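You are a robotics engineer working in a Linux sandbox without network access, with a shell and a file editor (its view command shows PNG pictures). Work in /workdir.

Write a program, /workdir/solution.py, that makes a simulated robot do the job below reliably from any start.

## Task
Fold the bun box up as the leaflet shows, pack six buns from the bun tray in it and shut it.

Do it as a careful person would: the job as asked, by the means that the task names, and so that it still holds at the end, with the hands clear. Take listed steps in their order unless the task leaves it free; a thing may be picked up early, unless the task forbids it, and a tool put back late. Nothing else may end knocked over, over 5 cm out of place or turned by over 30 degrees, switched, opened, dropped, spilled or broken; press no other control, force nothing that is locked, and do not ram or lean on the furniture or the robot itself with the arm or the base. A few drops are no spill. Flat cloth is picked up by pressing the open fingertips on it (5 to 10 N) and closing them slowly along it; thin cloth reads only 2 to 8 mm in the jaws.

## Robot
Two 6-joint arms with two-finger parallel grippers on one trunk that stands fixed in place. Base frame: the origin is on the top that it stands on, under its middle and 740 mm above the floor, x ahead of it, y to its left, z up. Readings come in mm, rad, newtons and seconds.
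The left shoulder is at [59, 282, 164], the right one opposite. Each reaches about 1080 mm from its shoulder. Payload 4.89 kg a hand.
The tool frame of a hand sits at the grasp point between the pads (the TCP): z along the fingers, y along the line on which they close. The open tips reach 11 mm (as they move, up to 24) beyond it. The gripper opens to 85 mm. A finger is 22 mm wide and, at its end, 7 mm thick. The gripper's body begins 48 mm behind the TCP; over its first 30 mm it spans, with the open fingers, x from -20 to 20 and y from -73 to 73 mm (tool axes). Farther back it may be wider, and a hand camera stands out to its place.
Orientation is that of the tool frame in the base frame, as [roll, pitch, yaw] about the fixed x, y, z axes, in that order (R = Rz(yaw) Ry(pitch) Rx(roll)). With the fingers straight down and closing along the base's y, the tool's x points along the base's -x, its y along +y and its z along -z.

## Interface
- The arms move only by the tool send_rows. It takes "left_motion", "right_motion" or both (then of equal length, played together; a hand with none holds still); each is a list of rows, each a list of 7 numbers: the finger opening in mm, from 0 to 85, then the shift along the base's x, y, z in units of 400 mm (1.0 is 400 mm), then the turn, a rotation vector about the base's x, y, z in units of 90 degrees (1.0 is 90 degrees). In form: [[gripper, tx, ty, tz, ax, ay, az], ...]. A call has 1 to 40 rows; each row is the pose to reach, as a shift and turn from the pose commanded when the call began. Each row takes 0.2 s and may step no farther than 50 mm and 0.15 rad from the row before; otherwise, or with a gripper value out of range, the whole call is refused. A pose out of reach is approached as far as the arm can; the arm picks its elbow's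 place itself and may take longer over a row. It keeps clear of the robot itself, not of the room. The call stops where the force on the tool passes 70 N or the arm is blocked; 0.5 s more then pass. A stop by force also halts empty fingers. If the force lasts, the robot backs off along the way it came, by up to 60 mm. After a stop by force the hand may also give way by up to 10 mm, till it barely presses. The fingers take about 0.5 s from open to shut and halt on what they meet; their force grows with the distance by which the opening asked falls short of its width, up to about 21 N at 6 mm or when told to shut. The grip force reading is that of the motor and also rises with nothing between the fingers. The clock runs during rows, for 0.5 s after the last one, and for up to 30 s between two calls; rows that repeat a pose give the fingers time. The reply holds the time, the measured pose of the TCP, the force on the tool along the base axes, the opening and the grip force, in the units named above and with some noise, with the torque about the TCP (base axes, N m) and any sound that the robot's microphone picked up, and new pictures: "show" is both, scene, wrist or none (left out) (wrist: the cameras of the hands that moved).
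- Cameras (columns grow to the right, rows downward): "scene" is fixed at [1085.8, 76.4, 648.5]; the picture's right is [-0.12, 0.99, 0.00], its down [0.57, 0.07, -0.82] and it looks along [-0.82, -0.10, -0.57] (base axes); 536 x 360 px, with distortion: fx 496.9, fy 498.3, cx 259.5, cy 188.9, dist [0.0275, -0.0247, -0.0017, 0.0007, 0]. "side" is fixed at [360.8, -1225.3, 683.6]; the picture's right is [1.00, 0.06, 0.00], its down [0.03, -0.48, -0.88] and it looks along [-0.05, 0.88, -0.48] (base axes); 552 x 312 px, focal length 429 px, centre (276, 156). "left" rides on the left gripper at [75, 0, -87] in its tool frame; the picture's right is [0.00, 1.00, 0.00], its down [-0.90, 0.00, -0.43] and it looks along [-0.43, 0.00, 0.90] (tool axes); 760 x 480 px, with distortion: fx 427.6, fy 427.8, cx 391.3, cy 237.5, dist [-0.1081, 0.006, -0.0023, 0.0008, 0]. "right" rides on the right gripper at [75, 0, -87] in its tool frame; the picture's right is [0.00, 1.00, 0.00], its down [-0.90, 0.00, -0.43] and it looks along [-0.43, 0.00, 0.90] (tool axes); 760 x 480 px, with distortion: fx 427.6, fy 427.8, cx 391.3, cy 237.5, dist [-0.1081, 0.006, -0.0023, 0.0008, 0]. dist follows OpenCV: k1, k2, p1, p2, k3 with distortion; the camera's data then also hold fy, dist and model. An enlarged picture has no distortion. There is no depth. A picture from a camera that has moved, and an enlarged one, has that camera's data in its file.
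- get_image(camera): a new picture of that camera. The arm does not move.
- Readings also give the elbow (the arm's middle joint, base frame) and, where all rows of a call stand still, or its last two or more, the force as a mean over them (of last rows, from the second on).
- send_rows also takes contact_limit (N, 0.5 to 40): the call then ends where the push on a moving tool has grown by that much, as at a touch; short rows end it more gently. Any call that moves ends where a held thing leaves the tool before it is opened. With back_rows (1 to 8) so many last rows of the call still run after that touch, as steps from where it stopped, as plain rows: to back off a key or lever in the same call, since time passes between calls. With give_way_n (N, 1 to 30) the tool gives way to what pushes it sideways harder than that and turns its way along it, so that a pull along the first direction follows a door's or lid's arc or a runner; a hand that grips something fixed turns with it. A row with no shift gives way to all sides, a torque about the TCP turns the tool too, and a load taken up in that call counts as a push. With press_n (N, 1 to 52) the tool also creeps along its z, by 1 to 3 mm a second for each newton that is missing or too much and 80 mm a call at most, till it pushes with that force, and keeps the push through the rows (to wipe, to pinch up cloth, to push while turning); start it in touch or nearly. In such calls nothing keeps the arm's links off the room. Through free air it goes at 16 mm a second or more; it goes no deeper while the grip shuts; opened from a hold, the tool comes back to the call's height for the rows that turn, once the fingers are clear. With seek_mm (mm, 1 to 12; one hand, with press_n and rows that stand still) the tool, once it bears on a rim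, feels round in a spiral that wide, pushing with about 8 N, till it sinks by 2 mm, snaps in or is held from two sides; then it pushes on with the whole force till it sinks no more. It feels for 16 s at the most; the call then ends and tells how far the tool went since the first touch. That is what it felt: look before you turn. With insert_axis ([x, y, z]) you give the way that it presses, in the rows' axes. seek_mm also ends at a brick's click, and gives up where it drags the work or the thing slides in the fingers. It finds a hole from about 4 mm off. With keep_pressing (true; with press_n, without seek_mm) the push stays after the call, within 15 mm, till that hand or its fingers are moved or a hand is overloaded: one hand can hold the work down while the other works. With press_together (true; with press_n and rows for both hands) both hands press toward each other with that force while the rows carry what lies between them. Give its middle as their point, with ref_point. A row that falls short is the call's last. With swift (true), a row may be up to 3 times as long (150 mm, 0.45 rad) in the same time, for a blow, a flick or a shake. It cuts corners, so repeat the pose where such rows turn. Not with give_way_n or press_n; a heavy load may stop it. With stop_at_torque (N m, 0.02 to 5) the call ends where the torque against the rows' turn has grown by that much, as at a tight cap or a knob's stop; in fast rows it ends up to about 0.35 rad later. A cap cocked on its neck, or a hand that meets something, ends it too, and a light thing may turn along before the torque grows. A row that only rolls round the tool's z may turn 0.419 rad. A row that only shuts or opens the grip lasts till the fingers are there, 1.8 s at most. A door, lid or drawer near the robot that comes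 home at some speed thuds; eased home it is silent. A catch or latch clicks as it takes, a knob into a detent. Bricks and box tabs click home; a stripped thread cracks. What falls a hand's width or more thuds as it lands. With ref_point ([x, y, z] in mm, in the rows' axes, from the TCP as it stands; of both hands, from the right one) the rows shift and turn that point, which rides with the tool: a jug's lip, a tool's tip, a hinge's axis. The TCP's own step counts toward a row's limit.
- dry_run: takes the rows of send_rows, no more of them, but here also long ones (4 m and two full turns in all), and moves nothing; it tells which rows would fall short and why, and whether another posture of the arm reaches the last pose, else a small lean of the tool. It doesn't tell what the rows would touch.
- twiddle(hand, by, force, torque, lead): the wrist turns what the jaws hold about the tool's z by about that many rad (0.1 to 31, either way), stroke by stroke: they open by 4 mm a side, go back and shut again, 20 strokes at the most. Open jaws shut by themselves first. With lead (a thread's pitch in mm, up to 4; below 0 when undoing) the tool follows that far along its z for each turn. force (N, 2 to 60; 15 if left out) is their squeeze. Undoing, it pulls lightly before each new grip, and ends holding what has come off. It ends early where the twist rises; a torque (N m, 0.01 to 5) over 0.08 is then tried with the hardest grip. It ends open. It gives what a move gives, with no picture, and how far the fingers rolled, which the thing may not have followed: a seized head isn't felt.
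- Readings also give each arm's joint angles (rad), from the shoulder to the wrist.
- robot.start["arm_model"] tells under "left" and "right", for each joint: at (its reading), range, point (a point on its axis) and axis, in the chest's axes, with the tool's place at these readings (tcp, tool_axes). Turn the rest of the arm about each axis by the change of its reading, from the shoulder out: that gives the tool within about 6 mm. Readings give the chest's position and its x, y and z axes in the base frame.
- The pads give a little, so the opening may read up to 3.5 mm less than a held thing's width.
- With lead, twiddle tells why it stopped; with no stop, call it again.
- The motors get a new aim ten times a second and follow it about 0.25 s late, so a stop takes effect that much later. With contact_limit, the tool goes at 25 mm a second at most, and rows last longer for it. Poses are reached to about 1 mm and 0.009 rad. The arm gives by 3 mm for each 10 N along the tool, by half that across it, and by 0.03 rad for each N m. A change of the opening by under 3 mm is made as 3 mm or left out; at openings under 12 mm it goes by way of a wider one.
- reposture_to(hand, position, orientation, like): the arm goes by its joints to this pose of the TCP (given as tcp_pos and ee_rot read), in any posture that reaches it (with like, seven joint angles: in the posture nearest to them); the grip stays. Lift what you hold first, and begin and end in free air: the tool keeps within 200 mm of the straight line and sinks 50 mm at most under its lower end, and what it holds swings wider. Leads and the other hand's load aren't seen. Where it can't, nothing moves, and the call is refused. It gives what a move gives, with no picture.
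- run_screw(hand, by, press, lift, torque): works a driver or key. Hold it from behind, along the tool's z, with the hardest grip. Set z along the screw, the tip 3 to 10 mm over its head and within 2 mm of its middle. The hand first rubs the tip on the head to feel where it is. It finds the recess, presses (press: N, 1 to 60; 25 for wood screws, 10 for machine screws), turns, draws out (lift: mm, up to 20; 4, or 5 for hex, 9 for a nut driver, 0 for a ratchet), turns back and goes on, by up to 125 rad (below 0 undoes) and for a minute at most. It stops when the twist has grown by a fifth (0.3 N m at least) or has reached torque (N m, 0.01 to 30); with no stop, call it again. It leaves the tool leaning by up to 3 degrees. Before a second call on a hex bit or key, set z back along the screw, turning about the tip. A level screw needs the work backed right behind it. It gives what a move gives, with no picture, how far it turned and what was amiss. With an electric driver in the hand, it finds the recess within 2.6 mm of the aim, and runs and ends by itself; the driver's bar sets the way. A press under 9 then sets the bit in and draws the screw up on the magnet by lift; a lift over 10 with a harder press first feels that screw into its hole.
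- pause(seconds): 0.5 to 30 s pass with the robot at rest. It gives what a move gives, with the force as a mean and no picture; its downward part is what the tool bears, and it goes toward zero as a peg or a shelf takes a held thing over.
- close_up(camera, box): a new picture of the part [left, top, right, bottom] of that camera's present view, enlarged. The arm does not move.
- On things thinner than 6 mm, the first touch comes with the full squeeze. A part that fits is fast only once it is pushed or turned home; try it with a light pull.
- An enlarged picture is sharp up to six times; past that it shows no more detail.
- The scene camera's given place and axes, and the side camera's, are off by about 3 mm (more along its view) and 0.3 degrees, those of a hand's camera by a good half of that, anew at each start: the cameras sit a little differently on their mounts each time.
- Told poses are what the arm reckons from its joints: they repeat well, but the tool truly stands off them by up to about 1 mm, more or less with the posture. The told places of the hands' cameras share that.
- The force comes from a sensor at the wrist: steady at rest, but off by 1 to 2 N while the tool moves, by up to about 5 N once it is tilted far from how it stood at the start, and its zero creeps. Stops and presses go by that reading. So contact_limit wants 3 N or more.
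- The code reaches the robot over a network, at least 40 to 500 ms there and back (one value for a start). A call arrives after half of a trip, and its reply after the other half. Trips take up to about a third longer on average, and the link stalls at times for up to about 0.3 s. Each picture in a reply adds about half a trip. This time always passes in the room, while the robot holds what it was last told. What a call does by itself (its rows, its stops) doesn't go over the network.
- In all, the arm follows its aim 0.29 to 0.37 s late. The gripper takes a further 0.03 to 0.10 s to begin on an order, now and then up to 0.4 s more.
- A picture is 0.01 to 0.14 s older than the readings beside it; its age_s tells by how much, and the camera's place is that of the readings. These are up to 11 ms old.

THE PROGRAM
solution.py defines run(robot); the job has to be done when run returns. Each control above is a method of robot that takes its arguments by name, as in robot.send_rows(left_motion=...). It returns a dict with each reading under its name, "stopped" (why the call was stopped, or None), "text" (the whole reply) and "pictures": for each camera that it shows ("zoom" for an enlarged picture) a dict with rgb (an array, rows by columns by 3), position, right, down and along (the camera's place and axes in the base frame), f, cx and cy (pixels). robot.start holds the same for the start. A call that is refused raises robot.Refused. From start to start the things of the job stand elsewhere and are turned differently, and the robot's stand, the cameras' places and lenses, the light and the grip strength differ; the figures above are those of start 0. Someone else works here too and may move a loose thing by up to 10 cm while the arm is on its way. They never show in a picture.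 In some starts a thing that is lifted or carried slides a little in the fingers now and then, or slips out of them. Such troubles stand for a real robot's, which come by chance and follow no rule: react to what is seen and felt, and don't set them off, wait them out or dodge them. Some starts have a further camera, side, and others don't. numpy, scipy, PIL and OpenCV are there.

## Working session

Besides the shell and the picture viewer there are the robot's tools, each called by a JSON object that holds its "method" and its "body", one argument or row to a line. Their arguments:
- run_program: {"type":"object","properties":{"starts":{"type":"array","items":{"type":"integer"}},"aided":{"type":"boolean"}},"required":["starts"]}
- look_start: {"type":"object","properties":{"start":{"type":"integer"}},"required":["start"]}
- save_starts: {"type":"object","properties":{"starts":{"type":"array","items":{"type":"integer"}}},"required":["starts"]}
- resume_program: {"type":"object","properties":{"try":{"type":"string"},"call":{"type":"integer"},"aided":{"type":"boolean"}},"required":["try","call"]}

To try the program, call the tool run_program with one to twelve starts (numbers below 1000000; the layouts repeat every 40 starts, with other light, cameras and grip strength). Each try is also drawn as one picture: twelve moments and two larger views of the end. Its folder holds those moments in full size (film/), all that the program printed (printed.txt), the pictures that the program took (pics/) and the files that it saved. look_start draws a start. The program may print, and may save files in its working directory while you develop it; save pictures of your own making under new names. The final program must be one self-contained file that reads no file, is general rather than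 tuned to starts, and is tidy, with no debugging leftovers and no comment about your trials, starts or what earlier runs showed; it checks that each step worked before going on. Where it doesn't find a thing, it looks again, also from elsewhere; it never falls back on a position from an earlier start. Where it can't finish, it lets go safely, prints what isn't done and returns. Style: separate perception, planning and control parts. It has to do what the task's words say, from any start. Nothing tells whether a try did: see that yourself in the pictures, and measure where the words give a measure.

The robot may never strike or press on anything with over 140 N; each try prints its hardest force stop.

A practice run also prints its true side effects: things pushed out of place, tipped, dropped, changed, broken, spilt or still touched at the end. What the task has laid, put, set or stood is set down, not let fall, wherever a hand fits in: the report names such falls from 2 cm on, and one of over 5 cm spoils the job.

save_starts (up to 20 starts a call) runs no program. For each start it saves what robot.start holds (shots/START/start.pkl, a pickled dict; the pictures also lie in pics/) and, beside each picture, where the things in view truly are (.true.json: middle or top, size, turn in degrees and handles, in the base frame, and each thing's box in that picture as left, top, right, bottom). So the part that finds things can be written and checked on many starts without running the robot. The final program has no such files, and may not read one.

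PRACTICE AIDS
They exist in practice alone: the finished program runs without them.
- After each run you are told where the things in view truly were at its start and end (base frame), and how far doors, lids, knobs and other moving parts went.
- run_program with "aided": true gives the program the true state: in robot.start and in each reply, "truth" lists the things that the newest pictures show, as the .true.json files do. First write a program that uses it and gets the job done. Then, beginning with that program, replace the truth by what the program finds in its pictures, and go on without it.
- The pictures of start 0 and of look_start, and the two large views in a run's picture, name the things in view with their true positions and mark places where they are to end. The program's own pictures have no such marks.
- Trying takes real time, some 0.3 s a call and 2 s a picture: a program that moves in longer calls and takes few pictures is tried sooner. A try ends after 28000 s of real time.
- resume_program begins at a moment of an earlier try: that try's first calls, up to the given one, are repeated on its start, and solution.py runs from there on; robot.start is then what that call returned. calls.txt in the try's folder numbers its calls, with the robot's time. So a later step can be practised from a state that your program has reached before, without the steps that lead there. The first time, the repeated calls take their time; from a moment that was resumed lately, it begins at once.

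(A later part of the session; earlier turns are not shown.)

```bash
cd /workdir && ls && wc -l dev/*.py && cat dev/lib.py dev/kin.py
```

```text
__pycache__
dev
last
mk
pics
runs
shots
solution.py
start0
tmp
   14 dev/e1.py
   33 dev/e10.py
   23 dev/e11.py
   13 dev/e12.py
   22 dev/e2.py
   13 dev/e3.py
   14 dev/e4.py
    5 dev/e5.py
   11 dev/e6.py
   23 dev/e7.py
   23 dev/e8.py
   17 dev/e9.py
   28 dev/kin.py
   83 dev/lib.py
  125 dev/ops.py
  447 total
import time,builtins
_t0=time.time()
_log=open('log.txt','w')
def print(*a): builtins.print(*a,file=_log,flush=True)
import numpy as np
import cv2
from scipy.spatial.transform import Rotation as Rot

def unit(v):
    v=np.asarray(v,float); return v/np.linalg.norm(v)
def rotv(axis,deg):
    return Rot.from_rotvec(unit(axis)*np.radians(deg)).as_matrix()
def tool(z,y):
    z=unit(z); y=np.asarray(y,float); y=unit(y-z*(y@z)); return np.column_stack([np.cross(y,z),y,z])
DOWN=np.array([0,0,-1.]); UP=-DOWN

class Bot:
    def __init__(s,robot):
        s.r=robot; s.last=robot.start; s.grip={}; s.cmd={}
        for h in('left','right'):
            s.grip[h]=min(85,max(0,s.last[h+'_finger_gap'])); s.cmd[h]=s.pose(h)
    def pose(s,h):
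        return np.array(s.last[h+'_tcp_pos'],float),Rot.from_euler('xyz',s.last[h+'_ee_rot']).as_matrix()
    def force(s,h): return np.array(s.last[h+'_force'])
    def sync(s,h): s.cmd[h]=s.pose(h)
    def interp(s,h,way,step,turn):
        p0,R0=s.cmd[h]; g0=s.grip[h]; out=[]
        for w in way:
            p,R,g=(list(w)+[None,None])[:3]
            p=p0 if p is None else np.asarray(p,float); R=R0 if R is None else R; g=g0 if g is None else g
            rv=Rot.from_matrix(R@R0.T).as_rotvec()
            n=max(1,int(np.ceil(max(np.linalg.norm(p-p0)/step,np.linalg.norm(rv)/turn)-1e-6)))
            for i in range(1,n+1):
                out.append((p0+(p-p0)*i/n,Rot.from_rotvec(rv*i/n).as_matrix()@R0,g))
            p0,R0,g0=p,R,g
        return out
    def rows(s,h,pts):
        p0,R0=s.cmd[h]
        return [[float(g)]+list(map(float,(p-p0)/400))+list(map(float,Rot.from_matrix(R@R0.T).as_rotvec()/(np.pi/2))) for p,R,g in pts]
    def go(s,left=None,right=None,step=45,turn=0.14,tag='',free=0,**kw):
        paths={h:s.interp(h,w,step,turn) for h,w in(('left',left),('right',right)) if w}
        n=max(len(v) for v in paths.values())
        for v in paths.values(): v+= [v[-1]]*(n-len(v))
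        i=0
        while i<n:
            m=min(40,n-i)
            for h,v in paths.items():
                for j in range(1,m):
                    if Rot.from_matrix(v[i+j][1]@s.cmd[h][1].T).magnitude()>2.6: m=j;break
            k=dict(kw)
            if i+m<n: k.pop('show',None)
            s.last=r=s.r.send_rows(**{h+'_motion':s.rows(h,v[i:i+m]) for h,v in paths.items()},**k)
            for h,v in paths.items():
                s.cmd[h]=v[i+m-1][:2]; s.grip[h]=v[i+m-1][2]
                if r['stopped'] or 'press_n' in kw or 'give_way_n' in kw: s.sync(h)
                elif free:
                    p,R=s.pose(h); s.cmd[h]=(s.cmd[h][0]+free*(p-s.cmd[h][0]),s.cmd[h][1] if free<1 else R)
            i+=m
            if r['stopped']: break
        for h in paths: s.say(h,tag,paths[h][-1])
        return r
    def mv(s,h,*way,**kw): return s.go(**{h:list(way)},**kw)
    def say(s,h,tag='',goal=None):
        r=s.last;p,R=s.pose(h)
        e='' if goal is None else f"err {np.round(p-goal[0],1)} {np.degrees(Rot.from_matrix(R@goal[1].T).magnitude()):.1f}deg"
        extra=[l for l in r['text'].split('\n') if not l.startswith(('left_','right_','chest','clock','left joints','right joints','stops so far'))]
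        print(f"[{r['clock']:.0f}|{time.time()-_t0:.0f}] {tag} {h[0]} p{np.round(p,1)} {e} F{r[h+'_force']} O{r[('left' if h=='right' else 'right')+'_force']} gap {r[h+'_finger_gap']}/{r[h+'_finger_force']}",(r['stopped'] or '')[:90],' | '.join(l for l in extra if l!=r['stopped'])[:300])
def truth(r,name):
    for t in r.get('truth',[]):
        if t['name']==name: return t
def angles(r,tag=''):
    T=r.get('truth',[])
    b=truth(r,'bun box')
    print('   T',tag,b and (b['centre'],b['yaw'],b['tilt']),{t['name'][8:]:t['now'] for t in T if 'now' in t and t['name'].startswith('bun box') and abs(t['now'])>0.15})
class Frame:
    def __init__(s,c,yaw):
        a=np.radians(yaw); s.o=np.array([c[0],c[1],0.]); s.yaw=yaw
        s.R=np.array([[np.cos(a),-np.sin(a),0],[np.sin(a),np.cos(a),0],[0,0,1]]); s.x,s.y=s.R[:,0],s.R[:,1]
    def P(s,x,y,z): return s.o+s.R@np.array([x,y,z],float)
    def V(s,x,y,z): return s.R@np.array([x,y,z],float)
    def loc(s,p): return s.R.T@(np.asarray(p)-s.o)
def look(b,cam='scene'):
    r=b.r.get_image(camera=cam); angles(r,cam); return r
BASE={'left':np.array([60.,420,164]),'right':np.array([60.,-420,164])}
def ik(h,p,R):
    m=np.array([1,1 if h=='left' else -1,1.])
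    z=R[:,2]*m; x=R[:,0]*m
    W=(p-BASE[h])*m-242*z
    rho=max(np.hypot(W[0],W[1]),134); psi=np.arctan2(W[1],W[0])+np.arcsin(133.3/rho)
    e=np.array([np.cos(psi),np.sin(psi),0]); n=np.array([-e[1],e[0],0])
    a5=unit(np.cross(z,n)); w=W-100*a5
    a,b=w@e,w[2]; d=np.hypot(a,b)
    el=np.arccos(np.clip((d*d-425**2-392.2**2)/(2*425*392.2),-1,1))
    j2=np.arctan2(a,b)-np.arctan2(392.2*np.sin(el),425+392.2*np.cos(el))
    j6=np.arctan2(np.cross(a5,-x)@-z,a5@-x)
    return np.array([-psi,j2,el,j2+el+np.arctan2(a5[2],a5@e),np.arccos(np.clip(-z@n,-1,1)),j6])
def j6(h,p,R): return np.degrees(ik(h,p,R)[5])
FLIP=np.diag([-1.,-1,1])
def ok6(h,way,lim=168):
    q=np.array([j6(h,w[0],w[1]) for w in way]); return np.abs(q).max()<lim and (len(q)<2 or np.abs(np.diff(q)).max()<150)
def swing(h,p0,R0,p1,R1,g):
    """waypoints from one pose to another that keep joint 6 off its end"""
    d=j6(h,p1,R1)-j6(h,p0,R0)
    if abs(d)<100: return [(p1,R1,g)]
    out=[];rv=Rot.from_matrix(R1@R0.T)
    zr=Rot.align_vectors([R1[:,2]],[R0[:,2]])[0].as_rotvec()
    for t in(.25,.5,.75):
        p=p0+(p1-p0)*t; R=Rot.from_rotvec(zr*t).as_matrix()@R0
        e=j6(h,p0,R0)+d*t-j6(h,p,R)
        out.append((p,R@rotv([0,0,1],e*(-1 if h=='left' else 1)),g))
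    return out+[(p1,R1,g)]
```

```bash
cd /workdir && cat dev/ops.py && cat dev/e7.py dev/e8.py dev/e9.py dev/e12.py && cat mk last
```

```text
sd,cd=lambda a:np.sin(np.radians(a)),lambda a:np.cos(np.radians(a))
TIP=24.
def frame(b,cam='scene'):
    r=look(b,cam); t=truth(r,'bun box'); return Frame(t['centre'],t['yaw'])
def nearest(b,h,R):
    R2=R@rotv([0,0,1],180); c=tool(DOWN,[0,1,0])
    return R if np.trace(R@c.T)>=np.trace(R2@c.T) else R2
def tip(p,R,g=0): return (p-R[:,2]*TIP,R,g)
def travel(b,h,p,R,g=0,z=125):
    q=b.cmd[h][0]
    t=tip(p,R,g)[0]
    q1=np.r_[q[:2],max(q[2],z)]
    b.mv(h,(q1,),*swing(h,q1,b.cmd[h][1],np.r_[t[:2],max(t[2],z)],R,g),(t+UP*8,),(t,),free=1,tag='travel')
def hold(b,h,p,R,n=25):
    travel(b,h,p+UP*6,R)
    b.mv(h,*[(None,)]*4,press_n=n,keep_pressing=True,tag='hold')
def lift(b,h,z=125,d=(0,0,0)):
    q=b.cmd[h][0]
    b.mv(h,(q+UP*8,),(np.r_[q[:2],max(z,q[2])],),(np.r_[q[:2],max(z,q[2])]+d,),free=1,tag='lift')
def find_edge(b,h,edge,out,R,half):
    """returns the leading lower corner of the finger at touch with the edge"""
    o=R[:,2]*TIP-out*half
    travel(b,h,edge+out*(half+7)+UP*4,R)
    b.mv(h,(edge+out*7-UP*2.5-o,),contact_limit=3,step=3,tag='table')
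    p=b.pose(h)[0]
    b.mv(h,(p-out*16,),contact_limit=4,step=2,tag='edge')
    c=b.pose(h)[0]+o; c[2]=p[2]+o[2]
    print('   edge found',(c-edge)@out,c[2])
    return c,o
def side(b,F,sg,h,peak=146,narrow=True,dwell=10):
    out=F.x*sg
    R=nearest(b,h,tool(DOWN,F.y if narrow else F.x)); half=11 if narrow else 7
    c,o=find_edge(b,h,F.P(sg*150,0,0),out,R,half)
    H=c-out*50.5+UP*1.3
    pre=2.5
    def pt(a,r): return H+r*(out*cd(a)+UP*sd(a))+1.3*(out*sd(a)-UP*cd(a))-o
    way=[(pt(0,50.5-pre),),(None,)]+[(pt(a,50.5-pre-min(a,90)/90*1.0),) for a in np.r_[4,8,np.linspace(14,peak,23)]]
    b.mv(h,*way,(None,),step=6,tag='arc',show='scene');angles(b.last)
    if dwell: b.r.pause(seconds=dwell)
    b.mv(h,(pt(peak,47)+UP*30,),step=6);lift(b,h)
def ear(b,F,sx,sy,h,peak=155,dwell=10,stops=(),a0=-35):
    H=F.P(sx*99,sy*71,0); u=F.y*sy; v=-F.x*sx
    def pt(a,r=38,z=9):
        d=u*cd(a)+v*sd(a); n=u*sd(a)-v*cd(a)
        z_=unit(DOWN-n*0.1); am=np.clip(a,-20,90); x=(u*sd(am)-v*cd(am))*sgn; R=tool(z_,np.cross(z_,x))
        return tip(H+d*r+n*(1.5+11*abs(n@R[:,0])+7*abs(n@R[:,1]))+UP*z,R)
    for sgn in(-1,1):
        if ok6(h,[pt(a) for a in range(a0,160,20)]): break
    p,R,_=pt(a0)
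    travel(b,h,p+R[:,2]*TIP,R)
    for a1 in list(stops)+[peak]:
        b.mv(h,*[pt(a) for a in np.linspace(a0,a1,int((a1-a0)/7.5)+2)[1:]],(None,),(None,),step=9,tag=f'ear {a1}',show='scene');angles(b.last); a0=a1
    if dwell: b.r.pause(seconds=dwell)
    b.mv(h,*[pt(a) for a in np.linspace(peak,70,7)],(pt(70)[0]+UP*60,),step=15,show='scene');angles(b.last,f'rel {peak} {dwell}')

def reach(g): return 24+57.15*(np.sqrt(1-(g/114.3-.0924)**2)-.9957)
def front(b,F,h):
    pass
def front(b,F,h):
    out=-F.y
    for R in(tool(DOWN,F.y),tool(DOWN,-F.y)):
        if ok6(h,[(F.P(0,y,50),R) for y in(-200,-100,0)]) and R[:,0]@F.x*(1 if h=='left' else -1)>0: break
    c,o=find_edge(b,h,F.P(0,-182,0),out,R,7)
    y0=F.loc(c)[1]+182; print('y0',y0)
    def at(y,z,g=0,off=7):   # lower corner of the box-side finger
        return (F.P(0,y0+y-off-g/2,z+reach(g)),R,g)
    pre=2.5
    def A(a,r): return (-74-r*cd(a)-1.3*sd(a),1.3+r*sd(a)-1.3*cd(a))
    b.mv(h,at(*A(0,108-pre)),(None,),*[at(*A(a,108-pre-a/90*2)) for a in np.r_[2,4,np.linspace(7,45,10)]],(None,),step=9,tag='A45',show='scene');angles(b.last)
    b.mv(h,*[at(*A(a,108-pre-a/90*2)) for a in np.linspace(50,90,9)],(None,),step=12,tag='A90',show='scene');angles(b.last)
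    def B(a,r): return (-74+r*sd(a)-1.5*cd(a),52.5+r*cd(a)+1.5*sd(a))
    b.mv(h,*[at(*B(a,52-a/90*4)) for a in np.linspace(8,45,6)],(None,),step=12,tag='B45',show='scene');angles(b.last)
    b.mv(h,*[at(*B(a,52-a/90*4)) for a in np.linspace(52,80,5)],(None,),step=12,tag='B80',show='scene');angles(b.last)
    y,z=B(80,48.4)
    b.mv(h,*[at(y,z,g) for g in(12,22,32,42,46,46)],tag='open',show='scene');angles(b.last)
    for z,g in((50,46),(42,42),(34,36),(28,28),(24,20),(22,14),(20,0)):
        gg=max(g,10)
        b.mv(h,(F.P(0,y0-76+gg/2,z+reach(gg)),R,g),(None,),step=4,tag=f'down {z} {g}',show='scene');angles(b.last)
        if b.force(h)[2]>30: break
    b.mv(h,(None,None,35),(None,),show='scene');angles(b.last)
    lift(b,h); look(b)

def holder(b,F,h,x,y,away,n=25):
    z=unit(DOWN-unit(away)*0.15); p=F.P(x,y,0)
    Rs=[tool(z,F.y),tool(z,-F.y)]; Rs.sort(key=lambda R:-R[:,0]@away)
    hold(b,h,p,[R for R in Rs if abs(j6(h,p,R))<165][0],n)
def pick6(h,p,Rs,pref):
    Rs=sorted(Rs,key=lambda R:-R[:,0]@pref)
    return [R for R in Rs if abs(j6(h,p,R))<160][0]
def fold(b,h,H0,out,rad,peak,cam,dwell=10,narrow=True):
    along=np.cross(UP,out); y=along if narrow else out
    R=pick6(h,H0,[tool(DOWN,y),tool(DOWN,-y)],cam); half=11 if narrow else 7
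    c,o=find_edge(b,h,H0+out*rad,out,R,half)
    H=c-out*rad+UP*1.3
    pre=2.5
    def pt(a,r): return H+r*(out*cd(a)+UP*sd(a))+1.3*(out*sd(a)-UP*cd(a))-o
    way=[(pt(0,rad-pre),),(None,)]+[(pt(a,rad-pre-min(a,90)/90*1.0),) for a in np.r_[4,8,np.linspace(14,peak,23)]]
    b.mv(h,*way,(None,),step=6,tag='arc',show='scene');angles(b.last)
    if dwell: b.r.pause(seconds=dwell)
    b.mv(h,*[(pt(a,rad-3),) for a in np.linspace(peak,100,6)],(pt(100,rad+10),),step=12);lift(b,h)
def drag(b,F,h,at,F2,n=12,g=60):
    R=pick6(h,F.P(*at,0),[tool(DOWN,F.x),tool(DOWN,-F.x)],F.y)
    travel(b,h,F.P(*at,7-24+reach(g)),R,g)
    b.mv(h,*[(None,)]*4,press_n=n,tag='press')
    p,R=b.cmd[h]; T=F2.R@F.R.T
    b.mv(h,(F2.o+T@(p-F.o),T@R),step=12,turn=.07,press_n=n,tag='drag')
    lift(b,h)
def carry(b,F,h,F2,at=(0,-70.5),axis='y'):
    a=F.y if axis=='y' else F.x
    R=pick6(h,F.P(*at,0),[tool(DOWN,a),tool(DOWN,-a)],-F.x)
    travel(b,h,F.P(*at,28),R,36)
    b.mv(h,(None,None,0),(None,),tag='grip')
    p,R=b.cmd[h]; T=F2.R@F.R.T
    b.mv(h,(F2.o+T@(p-F.o),T@R),step=15,turn=.07,tag='carry')
    b.mv(h,(None,None,36));lift(b,h)
def back(b,F,h,x):
    R=pick6(h,F.P(x,263,0),[tool(DOWN,F.y),tool(DOWN,-F.y)],F.x*np.sign(x))
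    R=pick6(h,F.P(x,263,0),[tool(DOWN,F.x),tool(DOWN,-F.x)],F.y) if 0 else R
    c,o=find_edge(b,h,F.P(x,264.5,0),F.y,R,7)
    H=F.P(x,74,1.3); rad=(c-H)@F.y; print('rad',rad)
    def pt(a,r): return H+r*(F.y*cd(a)+UP*sd(a))+1.3*(F.y*sd(a)-UP*cd(a))-o
    b.mv(h,(pt(0,rad-1.5),),(None,),*[(pt(a,rad-1.5-a/60),) for a in np.r_[1,2,np.linspace(4,45,12)]],(None,),step=15,tag='b45',show='scene');angles(b.last)
    b.mv(h,*[(pt(a,rad-1.5-a/60),) for a in np.linspace(49,100,13)],(None,),step=15,tag='b100',show='scene');angles(b.last)
    b.r.pause(seconds=10)
    b.mv(h,*[(pt(a,rad-3),) for a in np.linspace(96,45,12)],(pt(45,rad+15),),step=20,tag='rel',show='scene');angles(b.last)
def run(robot):
    b=Bot(robot)
    t=truth(robot.start,'bun box'); F=Frame(t['centre'],t['yaw'])
    b.mv('right',(F.P(-170,0,200),))
    holder(b,F,'left',55,0,F.x)
    side(b,F,-1,'right',160,dwell=10)
    F=frame(b)
    lift(b,'left',d=F.x*100)
    holder(b,F,'right',-50,0,-F.x)
    side(b,F,1,'left',160,dwell=10)
    F=frame(b)
    ear(b,F,1,-1,'left',144,a0=-62,stops=(0,60)); lift(b,'left')
    ear(b,F,1,1,'left',144,a0=-62); lift(b,'left',d=F.x*60)
    lift(b,'right',d=-F.x*100)
    F=frame(b)
    holder(b,F,'left',45,0,F.x)
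    ear(b,F,-1,-1,'right',144,a0=-62); lift(b,'right')
    ear(b,F,-1,1,'right',144,a0=-62); lift(b,'right',d=-F.x*80)
    lift(b,'left',d=F.V(60,-150,0))
    F=frame(b)
    holder(b,F,'right',-30,25,F.V(-1,1,0))
    F=frame(b)
    front(b,F,'left')
def run(robot):
    b=Bot(robot); h='left'
    F=frame(b); R=b.pose(h)[1]; R=tool(DOWN,F.y*np.sign(R[:,1]@F.y))
    def at(th,r=38,yo=-76.,dz=0,g=None):
        y=-67+r*cd(th)+1.5*sd(th); z=52.5-r*sd(th)+1.5*cd(th); gg=y-yo
        return (F.P(0,(y+yo)/2,z+dz+reach(gg)),R,gg if g is None else g)
    def do(tag,*way):
        for _ in range(4):
            b.mv(h,*way,(None,),step=4,tag=tag,show='scene')
            if not b.last['stopped'] or 'left the tool' not in b.last['stopped']: break
            way=way[-1:]
        angles(b.last)
    do('-5',at(-5,yo=-82))
    do('45',at(5,yo=-82),at(12,39,yo=-81),at(20,40,yo=-79),at(30,42,yo=-77),at(38,43),at(45,44))
    do('62',at(54,46),at(62,48),at(66,50))
    def low(z,g,y=-65): return (F.P(0,y,z+reach(16)),R,g)
    do('low',low(4.5,26,-63.5))
    do('shut',low(4.5,0,-66),(None,),(None,))
    for z,y in((7,-68),(10,-69),(13,-70),(16,-70)):
        do(f'up{z}',low(z,0,y),(None,),(None,))
        if b.last[h+'_finger_gap']<11: break
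    do('down',low(4.5,0,-70.5),(None,),(None,))
    do('open',(None,None,25))
def run(robot):
    b=Bot(robot); h='left'
    F=frame(b)
    lift(b,h,z=100); R=b.cmd[h][1]
    travel(b,h,F.P(0,-70.5,60),R,z=100)
    b.mv(h,*[(None,)]*5,press_n=20,tag='seat',show='scene');angles(b.last)
    lift(b,h,d=F.x*150); F=frame(b)
    lift(b,'right')
    drag(b,F,'right',(0,0),Frame(F.o+[50,20,0],F.yaw+15)); F=frame(b)
    lift(b,'right',d=-F.x*100)
    holder(b,F,'left',55,175,F.V(1,-1,0))
    F=frame(b)
    fold(b,'right',F.P(-55,263,0),F.y,43.5,160,-F.x,narrow=False); F=frame(b)
    fold(b,'right',F.P(-95,205,0),-F.x,44,155,-F.x); F=frame(b)
    lift(b,'left',d=F.V(50,-50,0))
    holder(b,F,'right',-50,200,F.V(-1,0,0))
    fold(b,'left',F.P(95,205,0),F.x,44,155,F.x); F=frame(b)
def run(robot):
    b=Bot(robot)
    F=frame(b)
    lift(b,'right',d=F.V(-100,-100,0))
    carry(b,F,'left',Frame([405,-58],86)); F=frame(b)
    holder(b,F,'left',50,170,F.V(1,-1,0))
    F=frame(b)
    fold(b,'right',F.P(-55,263,0),F.y,43.5,160,-F.x,narrow=False); F=frame(b)
    fold(b,'right',F.P(-95,205,0),-F.x,44,155,-F.x); F=frame(b)
    lift(b,'left')
    holder(b,F,'left',40,-15,F.V(1,-1,0)); F=frame(b)
    back(b,F,'right',-50)
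    lift(b,'right',z=230); lift(b,'left',z=150); look(b)
#!/bin/bash
cd /workdir; cat "$@" > solution.py; python3 -m py_compile solution.py
#!/bin/bash
cd /workdir; ls -d runs/* | sort -t/ -k2 -n | tail -${1:-1} | head -1
```

```bash
cd /workdir && ls runs && ls runs/027_start6 && tail -40 runs/027_start6/log.txt | cut -c1-260 && cat tmp/lay.py tmp/vis.py tmp/mont.py && ls shots/6 shots/6/pics
```

```text
003_start0
004_start16
005_start8
006_start6
007_start6
008_start6
009_start6
010_start6
011_start6
012_start6
013_start6
014_start6
015_start6
016_start6
017_start6
018_start6
019_start6
020_start6
021_start6
022_start6
023_start6
024_start6
025_start6
026_start6
027_start6
calls.txt
film
film.png
log.txt
pics
printed.txt
solution.py
   T scene ([405.0, -59.0, 2.0], 86.0, 0) {'wall top': 84.2, 'inner wall': 94.9, 'front wall': 89.5, 'right side': 90.2, 'left side': 90.7, 'left back ear': 84.8, 'left lid wing': 0.3, 'right back ear': 86.5}
[375|140] travel l p[241.3   5.1  29. ] err [-0.3  0.  -0.7] 0.3deg F[-0.3, 0.0, 0.9] O[-0.2, 0.0, -0.2] gap 0.0/23.9  
[376|142] hold l p[241.3   5.1  27.1] err [ 0.   0.  -1.9] 0.4deg F[-2.4, 5.8, 23.1] O[-0.3, 0.2, -0.3] gap 0.0/23.9  
   T scene ([405.0, -59.0, 2.0], 86.0, 0) {'right lid wing': 92.5, 'right back ear': 86.5, 'left back ear': 84.8, 'left side': 90.7, 'left lid wing': 0.3, 'right side': 90.2}
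[379|146] travel r p[ 81.2 -91.1  28.3] err [-0.2  0.4  0.3] 0.5deg F[0.1, -0.1, -0.2] O[-3.1, 5.7, 26.1] gap 0.0/27.2  
[380|147] table r p[ 81.6 -91.7  24.2] err [ 0.2 -0.2  2.7] 0.2deg F[0.0, 0.1, -0.5] O[-2.6, 5.7, 26.4] gap 0.0/27.4 stopped in row 3 (right hand): the force on the tool changed by as much as was asked; the  
[382|149] edge r p[ 90.5 -92.4  24.3] err [-7.1  0.4  0.1] 0.1deg F[-0.6, 0.3, -0.8] O[-2.1, 5.3, 25.9] gap 0.0/27.7 stopped in row 7 (right hand): the force on the tool changed by as much as was asked; the  
   edge found -2.0959724163390363 0.1999999999999993
[389|157] arc r p[170.3 -97.6  40.2] err [-0.6  0.4 -0.2] 0.1deg F[-0.1, -0.3, -0.7] O[-1.6, 4.4, 25.5] gap 0.0/26.9  
   T  ([406.0, -58.0, 2.0], 86.0, 0) {'right lid wing': 92.5, 'left lid wing': 0.3, 'lid flap': 0.4, 'right back ear': 86.5, 'left back ear': 84.8, 'right side': 90.2, 'left side': 90.7}
[402|169]  r p[141.5 -95.8  78. ] err [-0.4  0.2 -0.4] 0.0deg F[-0.4, 0.0, -0.5] O[-1.6, 4.2, 25.6] gap 0.0/27.6  
[403|170] lift r p[141.2 -95.9 125. ] err [-0.7  0.1  0. ] 0.1deg F[0.2, 0.2, -0.8] O[-1.5, 3.9, 25.4] gap 0.0/27.5  
   T scene ([406.0, -58.0, 2.0], 86.0, 0) {'right lid wing': 92.5, 'right back ear': 86.5, 'lid flap': 0.4, 'left lid wing': 0.3, 'left back ear': 84.8, 'right side': 90.2, 'left side': 90.7}
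[405|173] travel r p[ 190.8 -200.5   28. ] err [ 0.3 -0.2  0. ] 0.3deg F[-0.2, 0.5, -0.1] O[-1.7, 3.4, 25.6] gap 0.0/26.9  
[406|175] table r p[ 190.3 -199.9   24.2] err [-0.2  0.4  2.7] 0.0deg F[0.1, 0.2, -1.0] O[-1.5, 3.8, 25.5] gap 0.0/27.7 stopped in row 3 (right hand): the force on the tool changed by as much as was asked; the  
[408|177] edge r p[ 191.2 -192.9   24.4] err [-0.2 -9.   0.2] 0.0deg F[-0.3, -0.8, -0.6] O[-1.4, 3.6, 25.4] gap 0.0/23.7 stopped in row 6 (right hand): the force on the tool changed by as much as was asked; the  
   edge found -0.4449190597115919 0.1999999999999993
[414|186] arc r p[ 197.2 -112.3   45.1] err [0.4 0.6 1.3] 0.3deg F[0.1, 0.7, 2.4] O[-1.7, 4.1, 26.1] gap 0.0/25.5  
   T  ([406.0, -59.0, 2.0], 86.0, 0) {'left lid wing': 155.0, 'right lid wing': 92.5, 'right back ear': 86.5, 'lid flap': 0.4, 'left back ear': 84.8, 'right side': 90.2, 'left side': 90.7}
[427|198]  r p[ 195.  -140.8   78.6] err [ 0.2  0.1 -0.3] 0.1deg F[-0.3, -0.1, -0.5] O[-1.0, 3.8, 25.6] gap 0.0/27.2  
[429|200] lift r p[ 194.7 -141.   124.8] err [-0.1 -0.1 -0.2] 0.1deg F[0.0, 0.1, -0.5] O[-1.0, 3.9, 25.7] gap 0.0/27.5  
   T scene ([406.0, -59.0, 2.0], 86.0, 0) {'right lid wing': 92.4, 'right back ear': 86.5, 'left lid wing': 93.0, 'lid flap': 0.4, 'left back ear': 84.8, 'right side': 90.2, 'left side': 90.7}
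[430|201] lift l p[239.9   4.2 116.2] err [-1.4 -0.9 -8.8] 0.4deg F[0.0, 0.3, 0.4] O[0.1, -0.1, -0.8] gap 0.0/24.1  
[433|203] travel l p[426.9 -18.   29.8] err [ 0.5 -0.2  0.1] 0.1deg F[-0.8, 0.3, 1.0] O[0.3, 0.0, -0.7] gap 0.0/23.7  
[434|205] hold l p[426.7 -18.3  26.9] err [-0.2 -0.3 -2.9] 0.3deg F[-1.1, 6.4, 23.9] O[0.2, 0.1, -0.4] gap 0.0/24.2  
   T scene ([405.0, -59.0, 2.0], 86.0, 0) {'right side': 90.2, 'inner wall': 94.9, 'front wall': 89.5, 'wall top': 84.2, 'right back ear': 86.5, 'left lid wing': 93.0, 'left side': 90.7}
[436|208] travel r p[123.5 -89.8  28.2] err [-0.2 -0.3  0.2] 0.3deg F[-0.3, 0.2, -0.7] O[-1.7, 6.3, 24.1] gap 0.0/27.6  
[437|209] table r p[124.4 -89.5  27.2] err [ 0.7 -0.   5.7] 0.1deg F[-0.5, 0.3, -0.1] O[-1.6, 6.4, 24.1] gap 0.0/24.2 stopped in row 3 (right hand): the force on the tool changed by as much as was asked; the  
[440|212] edge r p[139.8 -90.5  27.4] err [-0.6  0.1  0.2] 0.0deg F[-0.3, 0.3, -0.4] O[-1.4, 6.2, 23.9] gap 0.0/27.8  
   edge found -9.143342794034591 3.1999999999999993
rad 181.35665720596543
[444|217] b45 r p[193.5 -94.5 151. ] err [ 0.  -0.2 -0. ] 0.0deg F[-0.4, 0.1, -1.1] O[-1.4, 5.6, 24.1] gap 0.0/28.3  
   T  ([405.0, -59.0, 2.0], 86.0, 0) {'right side': 90.2, 'inner wall': 94.9, 'front wall': 89.5, 'wall top': 84.2, 'right back ear': 86.5, 'left lid wing': 93.0, 'left side': 90.7}
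[447|221] b100 r p[ 350.  -105.6  200.9] err [-0.3 -0.3 -0.1] 0.1deg F[0.3, 0.0, -0.7] O[-1.4, 5.1, 23.9] gap 0.0/27.4  
   T  ([405.0, -59.0, 2.0], 86.0, 0) {'right side': 90.2, 'inner wall': 94.9, 'front wall': 89.5, 'wall top': 84.2, 'right back ear': 86.4, 'left side': 90.7, 'left back ear': 84.8, 'right lid wing': 92.4}
[461|235] rel r p[180.6 -93.9 163.2] err [-0.7 -0.4 -0. ] 0.3deg F[-0.2, 0.3, -0.9] O[-1.1, 4.0, 23.7] gap 0.0/27.2  
   T  ([405.0, -59.0, 2.0], 86.0, 0) {'right side': 90.2, 'inner wall': 94.9, 'front wall': 89.5, 'wall top': 84.2, 'right back ear': 86.4, 'left side': 90.6, 'left back ear': 84.8}
[463|237] lift r p[180.5 -93.9 229.9] err [-0.8 -0.4 -0.1] 0.3deg F[0.3, 0.2, -0.3] O[-0.8, 4.3, 23.9] gap 0.0/27.2  
[464|239] lift l p[425.5 -19.2 140.9] err [-1.2 -0.9 -9.1] 0.5deg F[-0.2, 0.7, 0.6] O[0.2, 0.4, -0.7] gap 0.0/24.6  
   T scene ([405.0, -59.0, 2.0], 86.0, 0) {'wall top': 84.2, 'right side': 90.2, 'inner wall': 94.9, 'front wall': 89.5, 'right back ear': 86.4, 'left side': 90.6, 'left back ear': 84.8}
import json,glob,numpy as np,cv2,pickle
def layout(i):
    T={};B=[]
    for f in sorted(glob.glob(f'shots/{i}/pics/*.true.json')):
        for t in json.load(open(f))['things']:
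            if t['name']=='bun':
                if not any(np.linalg.norm(np.array(t['centre'])-b)<5 for b in B): B.append(np.array(t['centre']))
            else: T[t['name']]=t
    return T,B
HALF=[(0,-182),(96,-182),(101,-125),(101,-129),(149,-129),(150,0),(149,129),(99,129),(95,131),(139,179),(139,240),(95,257),(90,263),(80,306),(0,306)]
OUT=np.array(HALF+[(-x,y) for x,y in HALF[::-1]],float)
if __name__=='__main__':
    import sys;sys.path.insert(0,'tmp');import vis
    tiles=[]
    for i in range(40):
        T,B=layout(i);b=T['bun box']
        s=0.25;xr=(-300,900);yr=(-750,650)
        ims=[]
        for cam in('scene','side','left','right'):
            try:c=vis.load(f'shots/{i}/pics/000_{cam}.png')
            except Exception as e: continue
            ims.append(vis.rect(c,np.zeros(3),np.array([1.,0,0]),np.array([0,1.,0]),xr,yr,s))
        im=ims[0]
        for k in ims[1:]:
            m=im.sum(2)==0; im[m]=k[m]
        px=lambda p:np.int32(np.c_[(p[:,0]-xr[0])*s,(yr[1]-p[:,1])*s])
        a=np.radians(b['yaw']);R=np.array([[np.cos(a),-np.sin(a)],[np.sin(a),np.cos(a)]])
        cv2.polylines(im,[px(OUT@R.T+b['centre'][:2])],True,(0,0,255))
        for q in B: cv2.circle(im,tuple(map(int,px(q[None])[0])),6,(0,255,255))
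        for q,r in(((60,420),75),((60,-420),75),((0,0),45)): cv2.circle(im,tuple(map(int,px(np.array([q]))[0])),int(r*s),(255,0,0))
        cv2.putText(im,str(i),(4,16),0,.6,(0,255,0),2)
        tiles.append(im)
        print(i,b['centre'][:2],b['yaw'],np.round(np.mean(B,0)[:2]) if B else None,len(B),[k for k in T if not k.startswith('bun box')])
    for k in range(2):
        cv2.imwrite(f'tmp/lay{k}.png',np.vstack([np.hstack(tiles[k*20+r*5:k*20+r*5+5]) for r in range(4)]))
import json, cv2, numpy as np
def load(png):
    c=json.load(open(png[:-4]+'.json')); c['rgb']=cv2.imread(png)[:,:,::-1].copy(); return c
def project(c,P):
    P=np.asarray(P,float)-c['position']
    x,y,z=P@np.array(c['right']),P@np.array(c['down']),P@np.array(c['along'])
    z=np.where(z>1,z,np.nan)
    x=x/z;y=y/z
    if c.get('dist'):
        k1,k2,p1,p2,k3=c['dist'];r=x*x+y*y
        r=np.where(r<1.8,r,np.nan)
        f=1+k1*r+k2*r*r+k3*r**3
        x,y=x*f+2*p1*x*y+p2*(r+2*x*x),y*f+p1*(r+2*y*y)+2*p2*x*y
    return np.stack([c['f']*x+c['cx'],c.get('fy',c['f'])*y+c['cy']],-1)
def rect(c,o,ex,ey,xr,yr,s):
    X,Y=np.meshgrid(np.arange(xr[0],xr[1],1/s),np.arange(yr[1],yr[0],-1/s))
    uv=np.nan_to_num(project(c,o+X[...,None]*ex+Y[...,None]*ey),nan=-10).astype(np.float32)
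    return cv2.remap(c['rgb'][:,:,::-1].copy(),uv[...,0],uv[...,1],cv2.INTER_CUBIC)
def grid(im,xr,yr,s,d=20):
    for x in range(xr[0],xr[1],10):
        if x%d==0:
            u=int(round((x-xr[0])*s)); cv2.line(im,(u,0),(u,8),(255,0,0)); cv2.putText(im,str(x),(u-12,20),0,.35,(255,0,0))
    for y in range(yr[0],yr[1],10):
        if y%d==0:
            v=int(round((yr[1]-y)*s)); cv2.line(im,(0,v),(8,v),(255,0,0)); cv2.putText(im,str(y),(10,v+4),0,.35,(255,0,0))
    return im
import sys, cv2, numpy as np
def mont(files, out, cols=3, scale=1.0, labels=None):
    ims=[]
    for i,f in enumerate(files):
        im=cv2.imread(f) if isinstance(f,str) else f.copy()
        if scale!=1: im=cv2.resize(im,None,fx=scale,fy=scale,interpolation=cv2.INTER_AREA if scale<1 else cv2.INTER_CUBIC)
        cv2.putText(im,str(labels[i] if labels else i),(4,16),0,0.55,(0,255,255),2)
        ims.append(im)
    H=max(i.shape[0] for i in ims);W=max(i.shape[1] for i in ims)
    rows=(len(ims)+cols-1)//cols
    M=np.zeros((rows*H,cols*W,3),np.uint8)
    for k,im in enumerate(ims):
        M[k//cols*H:k//cols*H+im.shape[0],k%cols*W:k%cols*W+im.shape[1]]=im
    cv2.imwrite(out,M)
if __name__=='__main__':
    fs=sys.argv[4:]
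    mont(fs,sys.argv[1],int(sys.argv[2]),float(sys.argv[3]),[f.split('/')[-1][:-4] for f in fs])
shots/6:
pics
start.pkl

shots/6/pics:
000_left.json
000_left.png
000_left.true.json
000_right.json
000_right.png
000_right.true.json
000_scene.json
000_scene.png
000_scene.true.json
000_side.json
000_side.png
000_side.true.json
```

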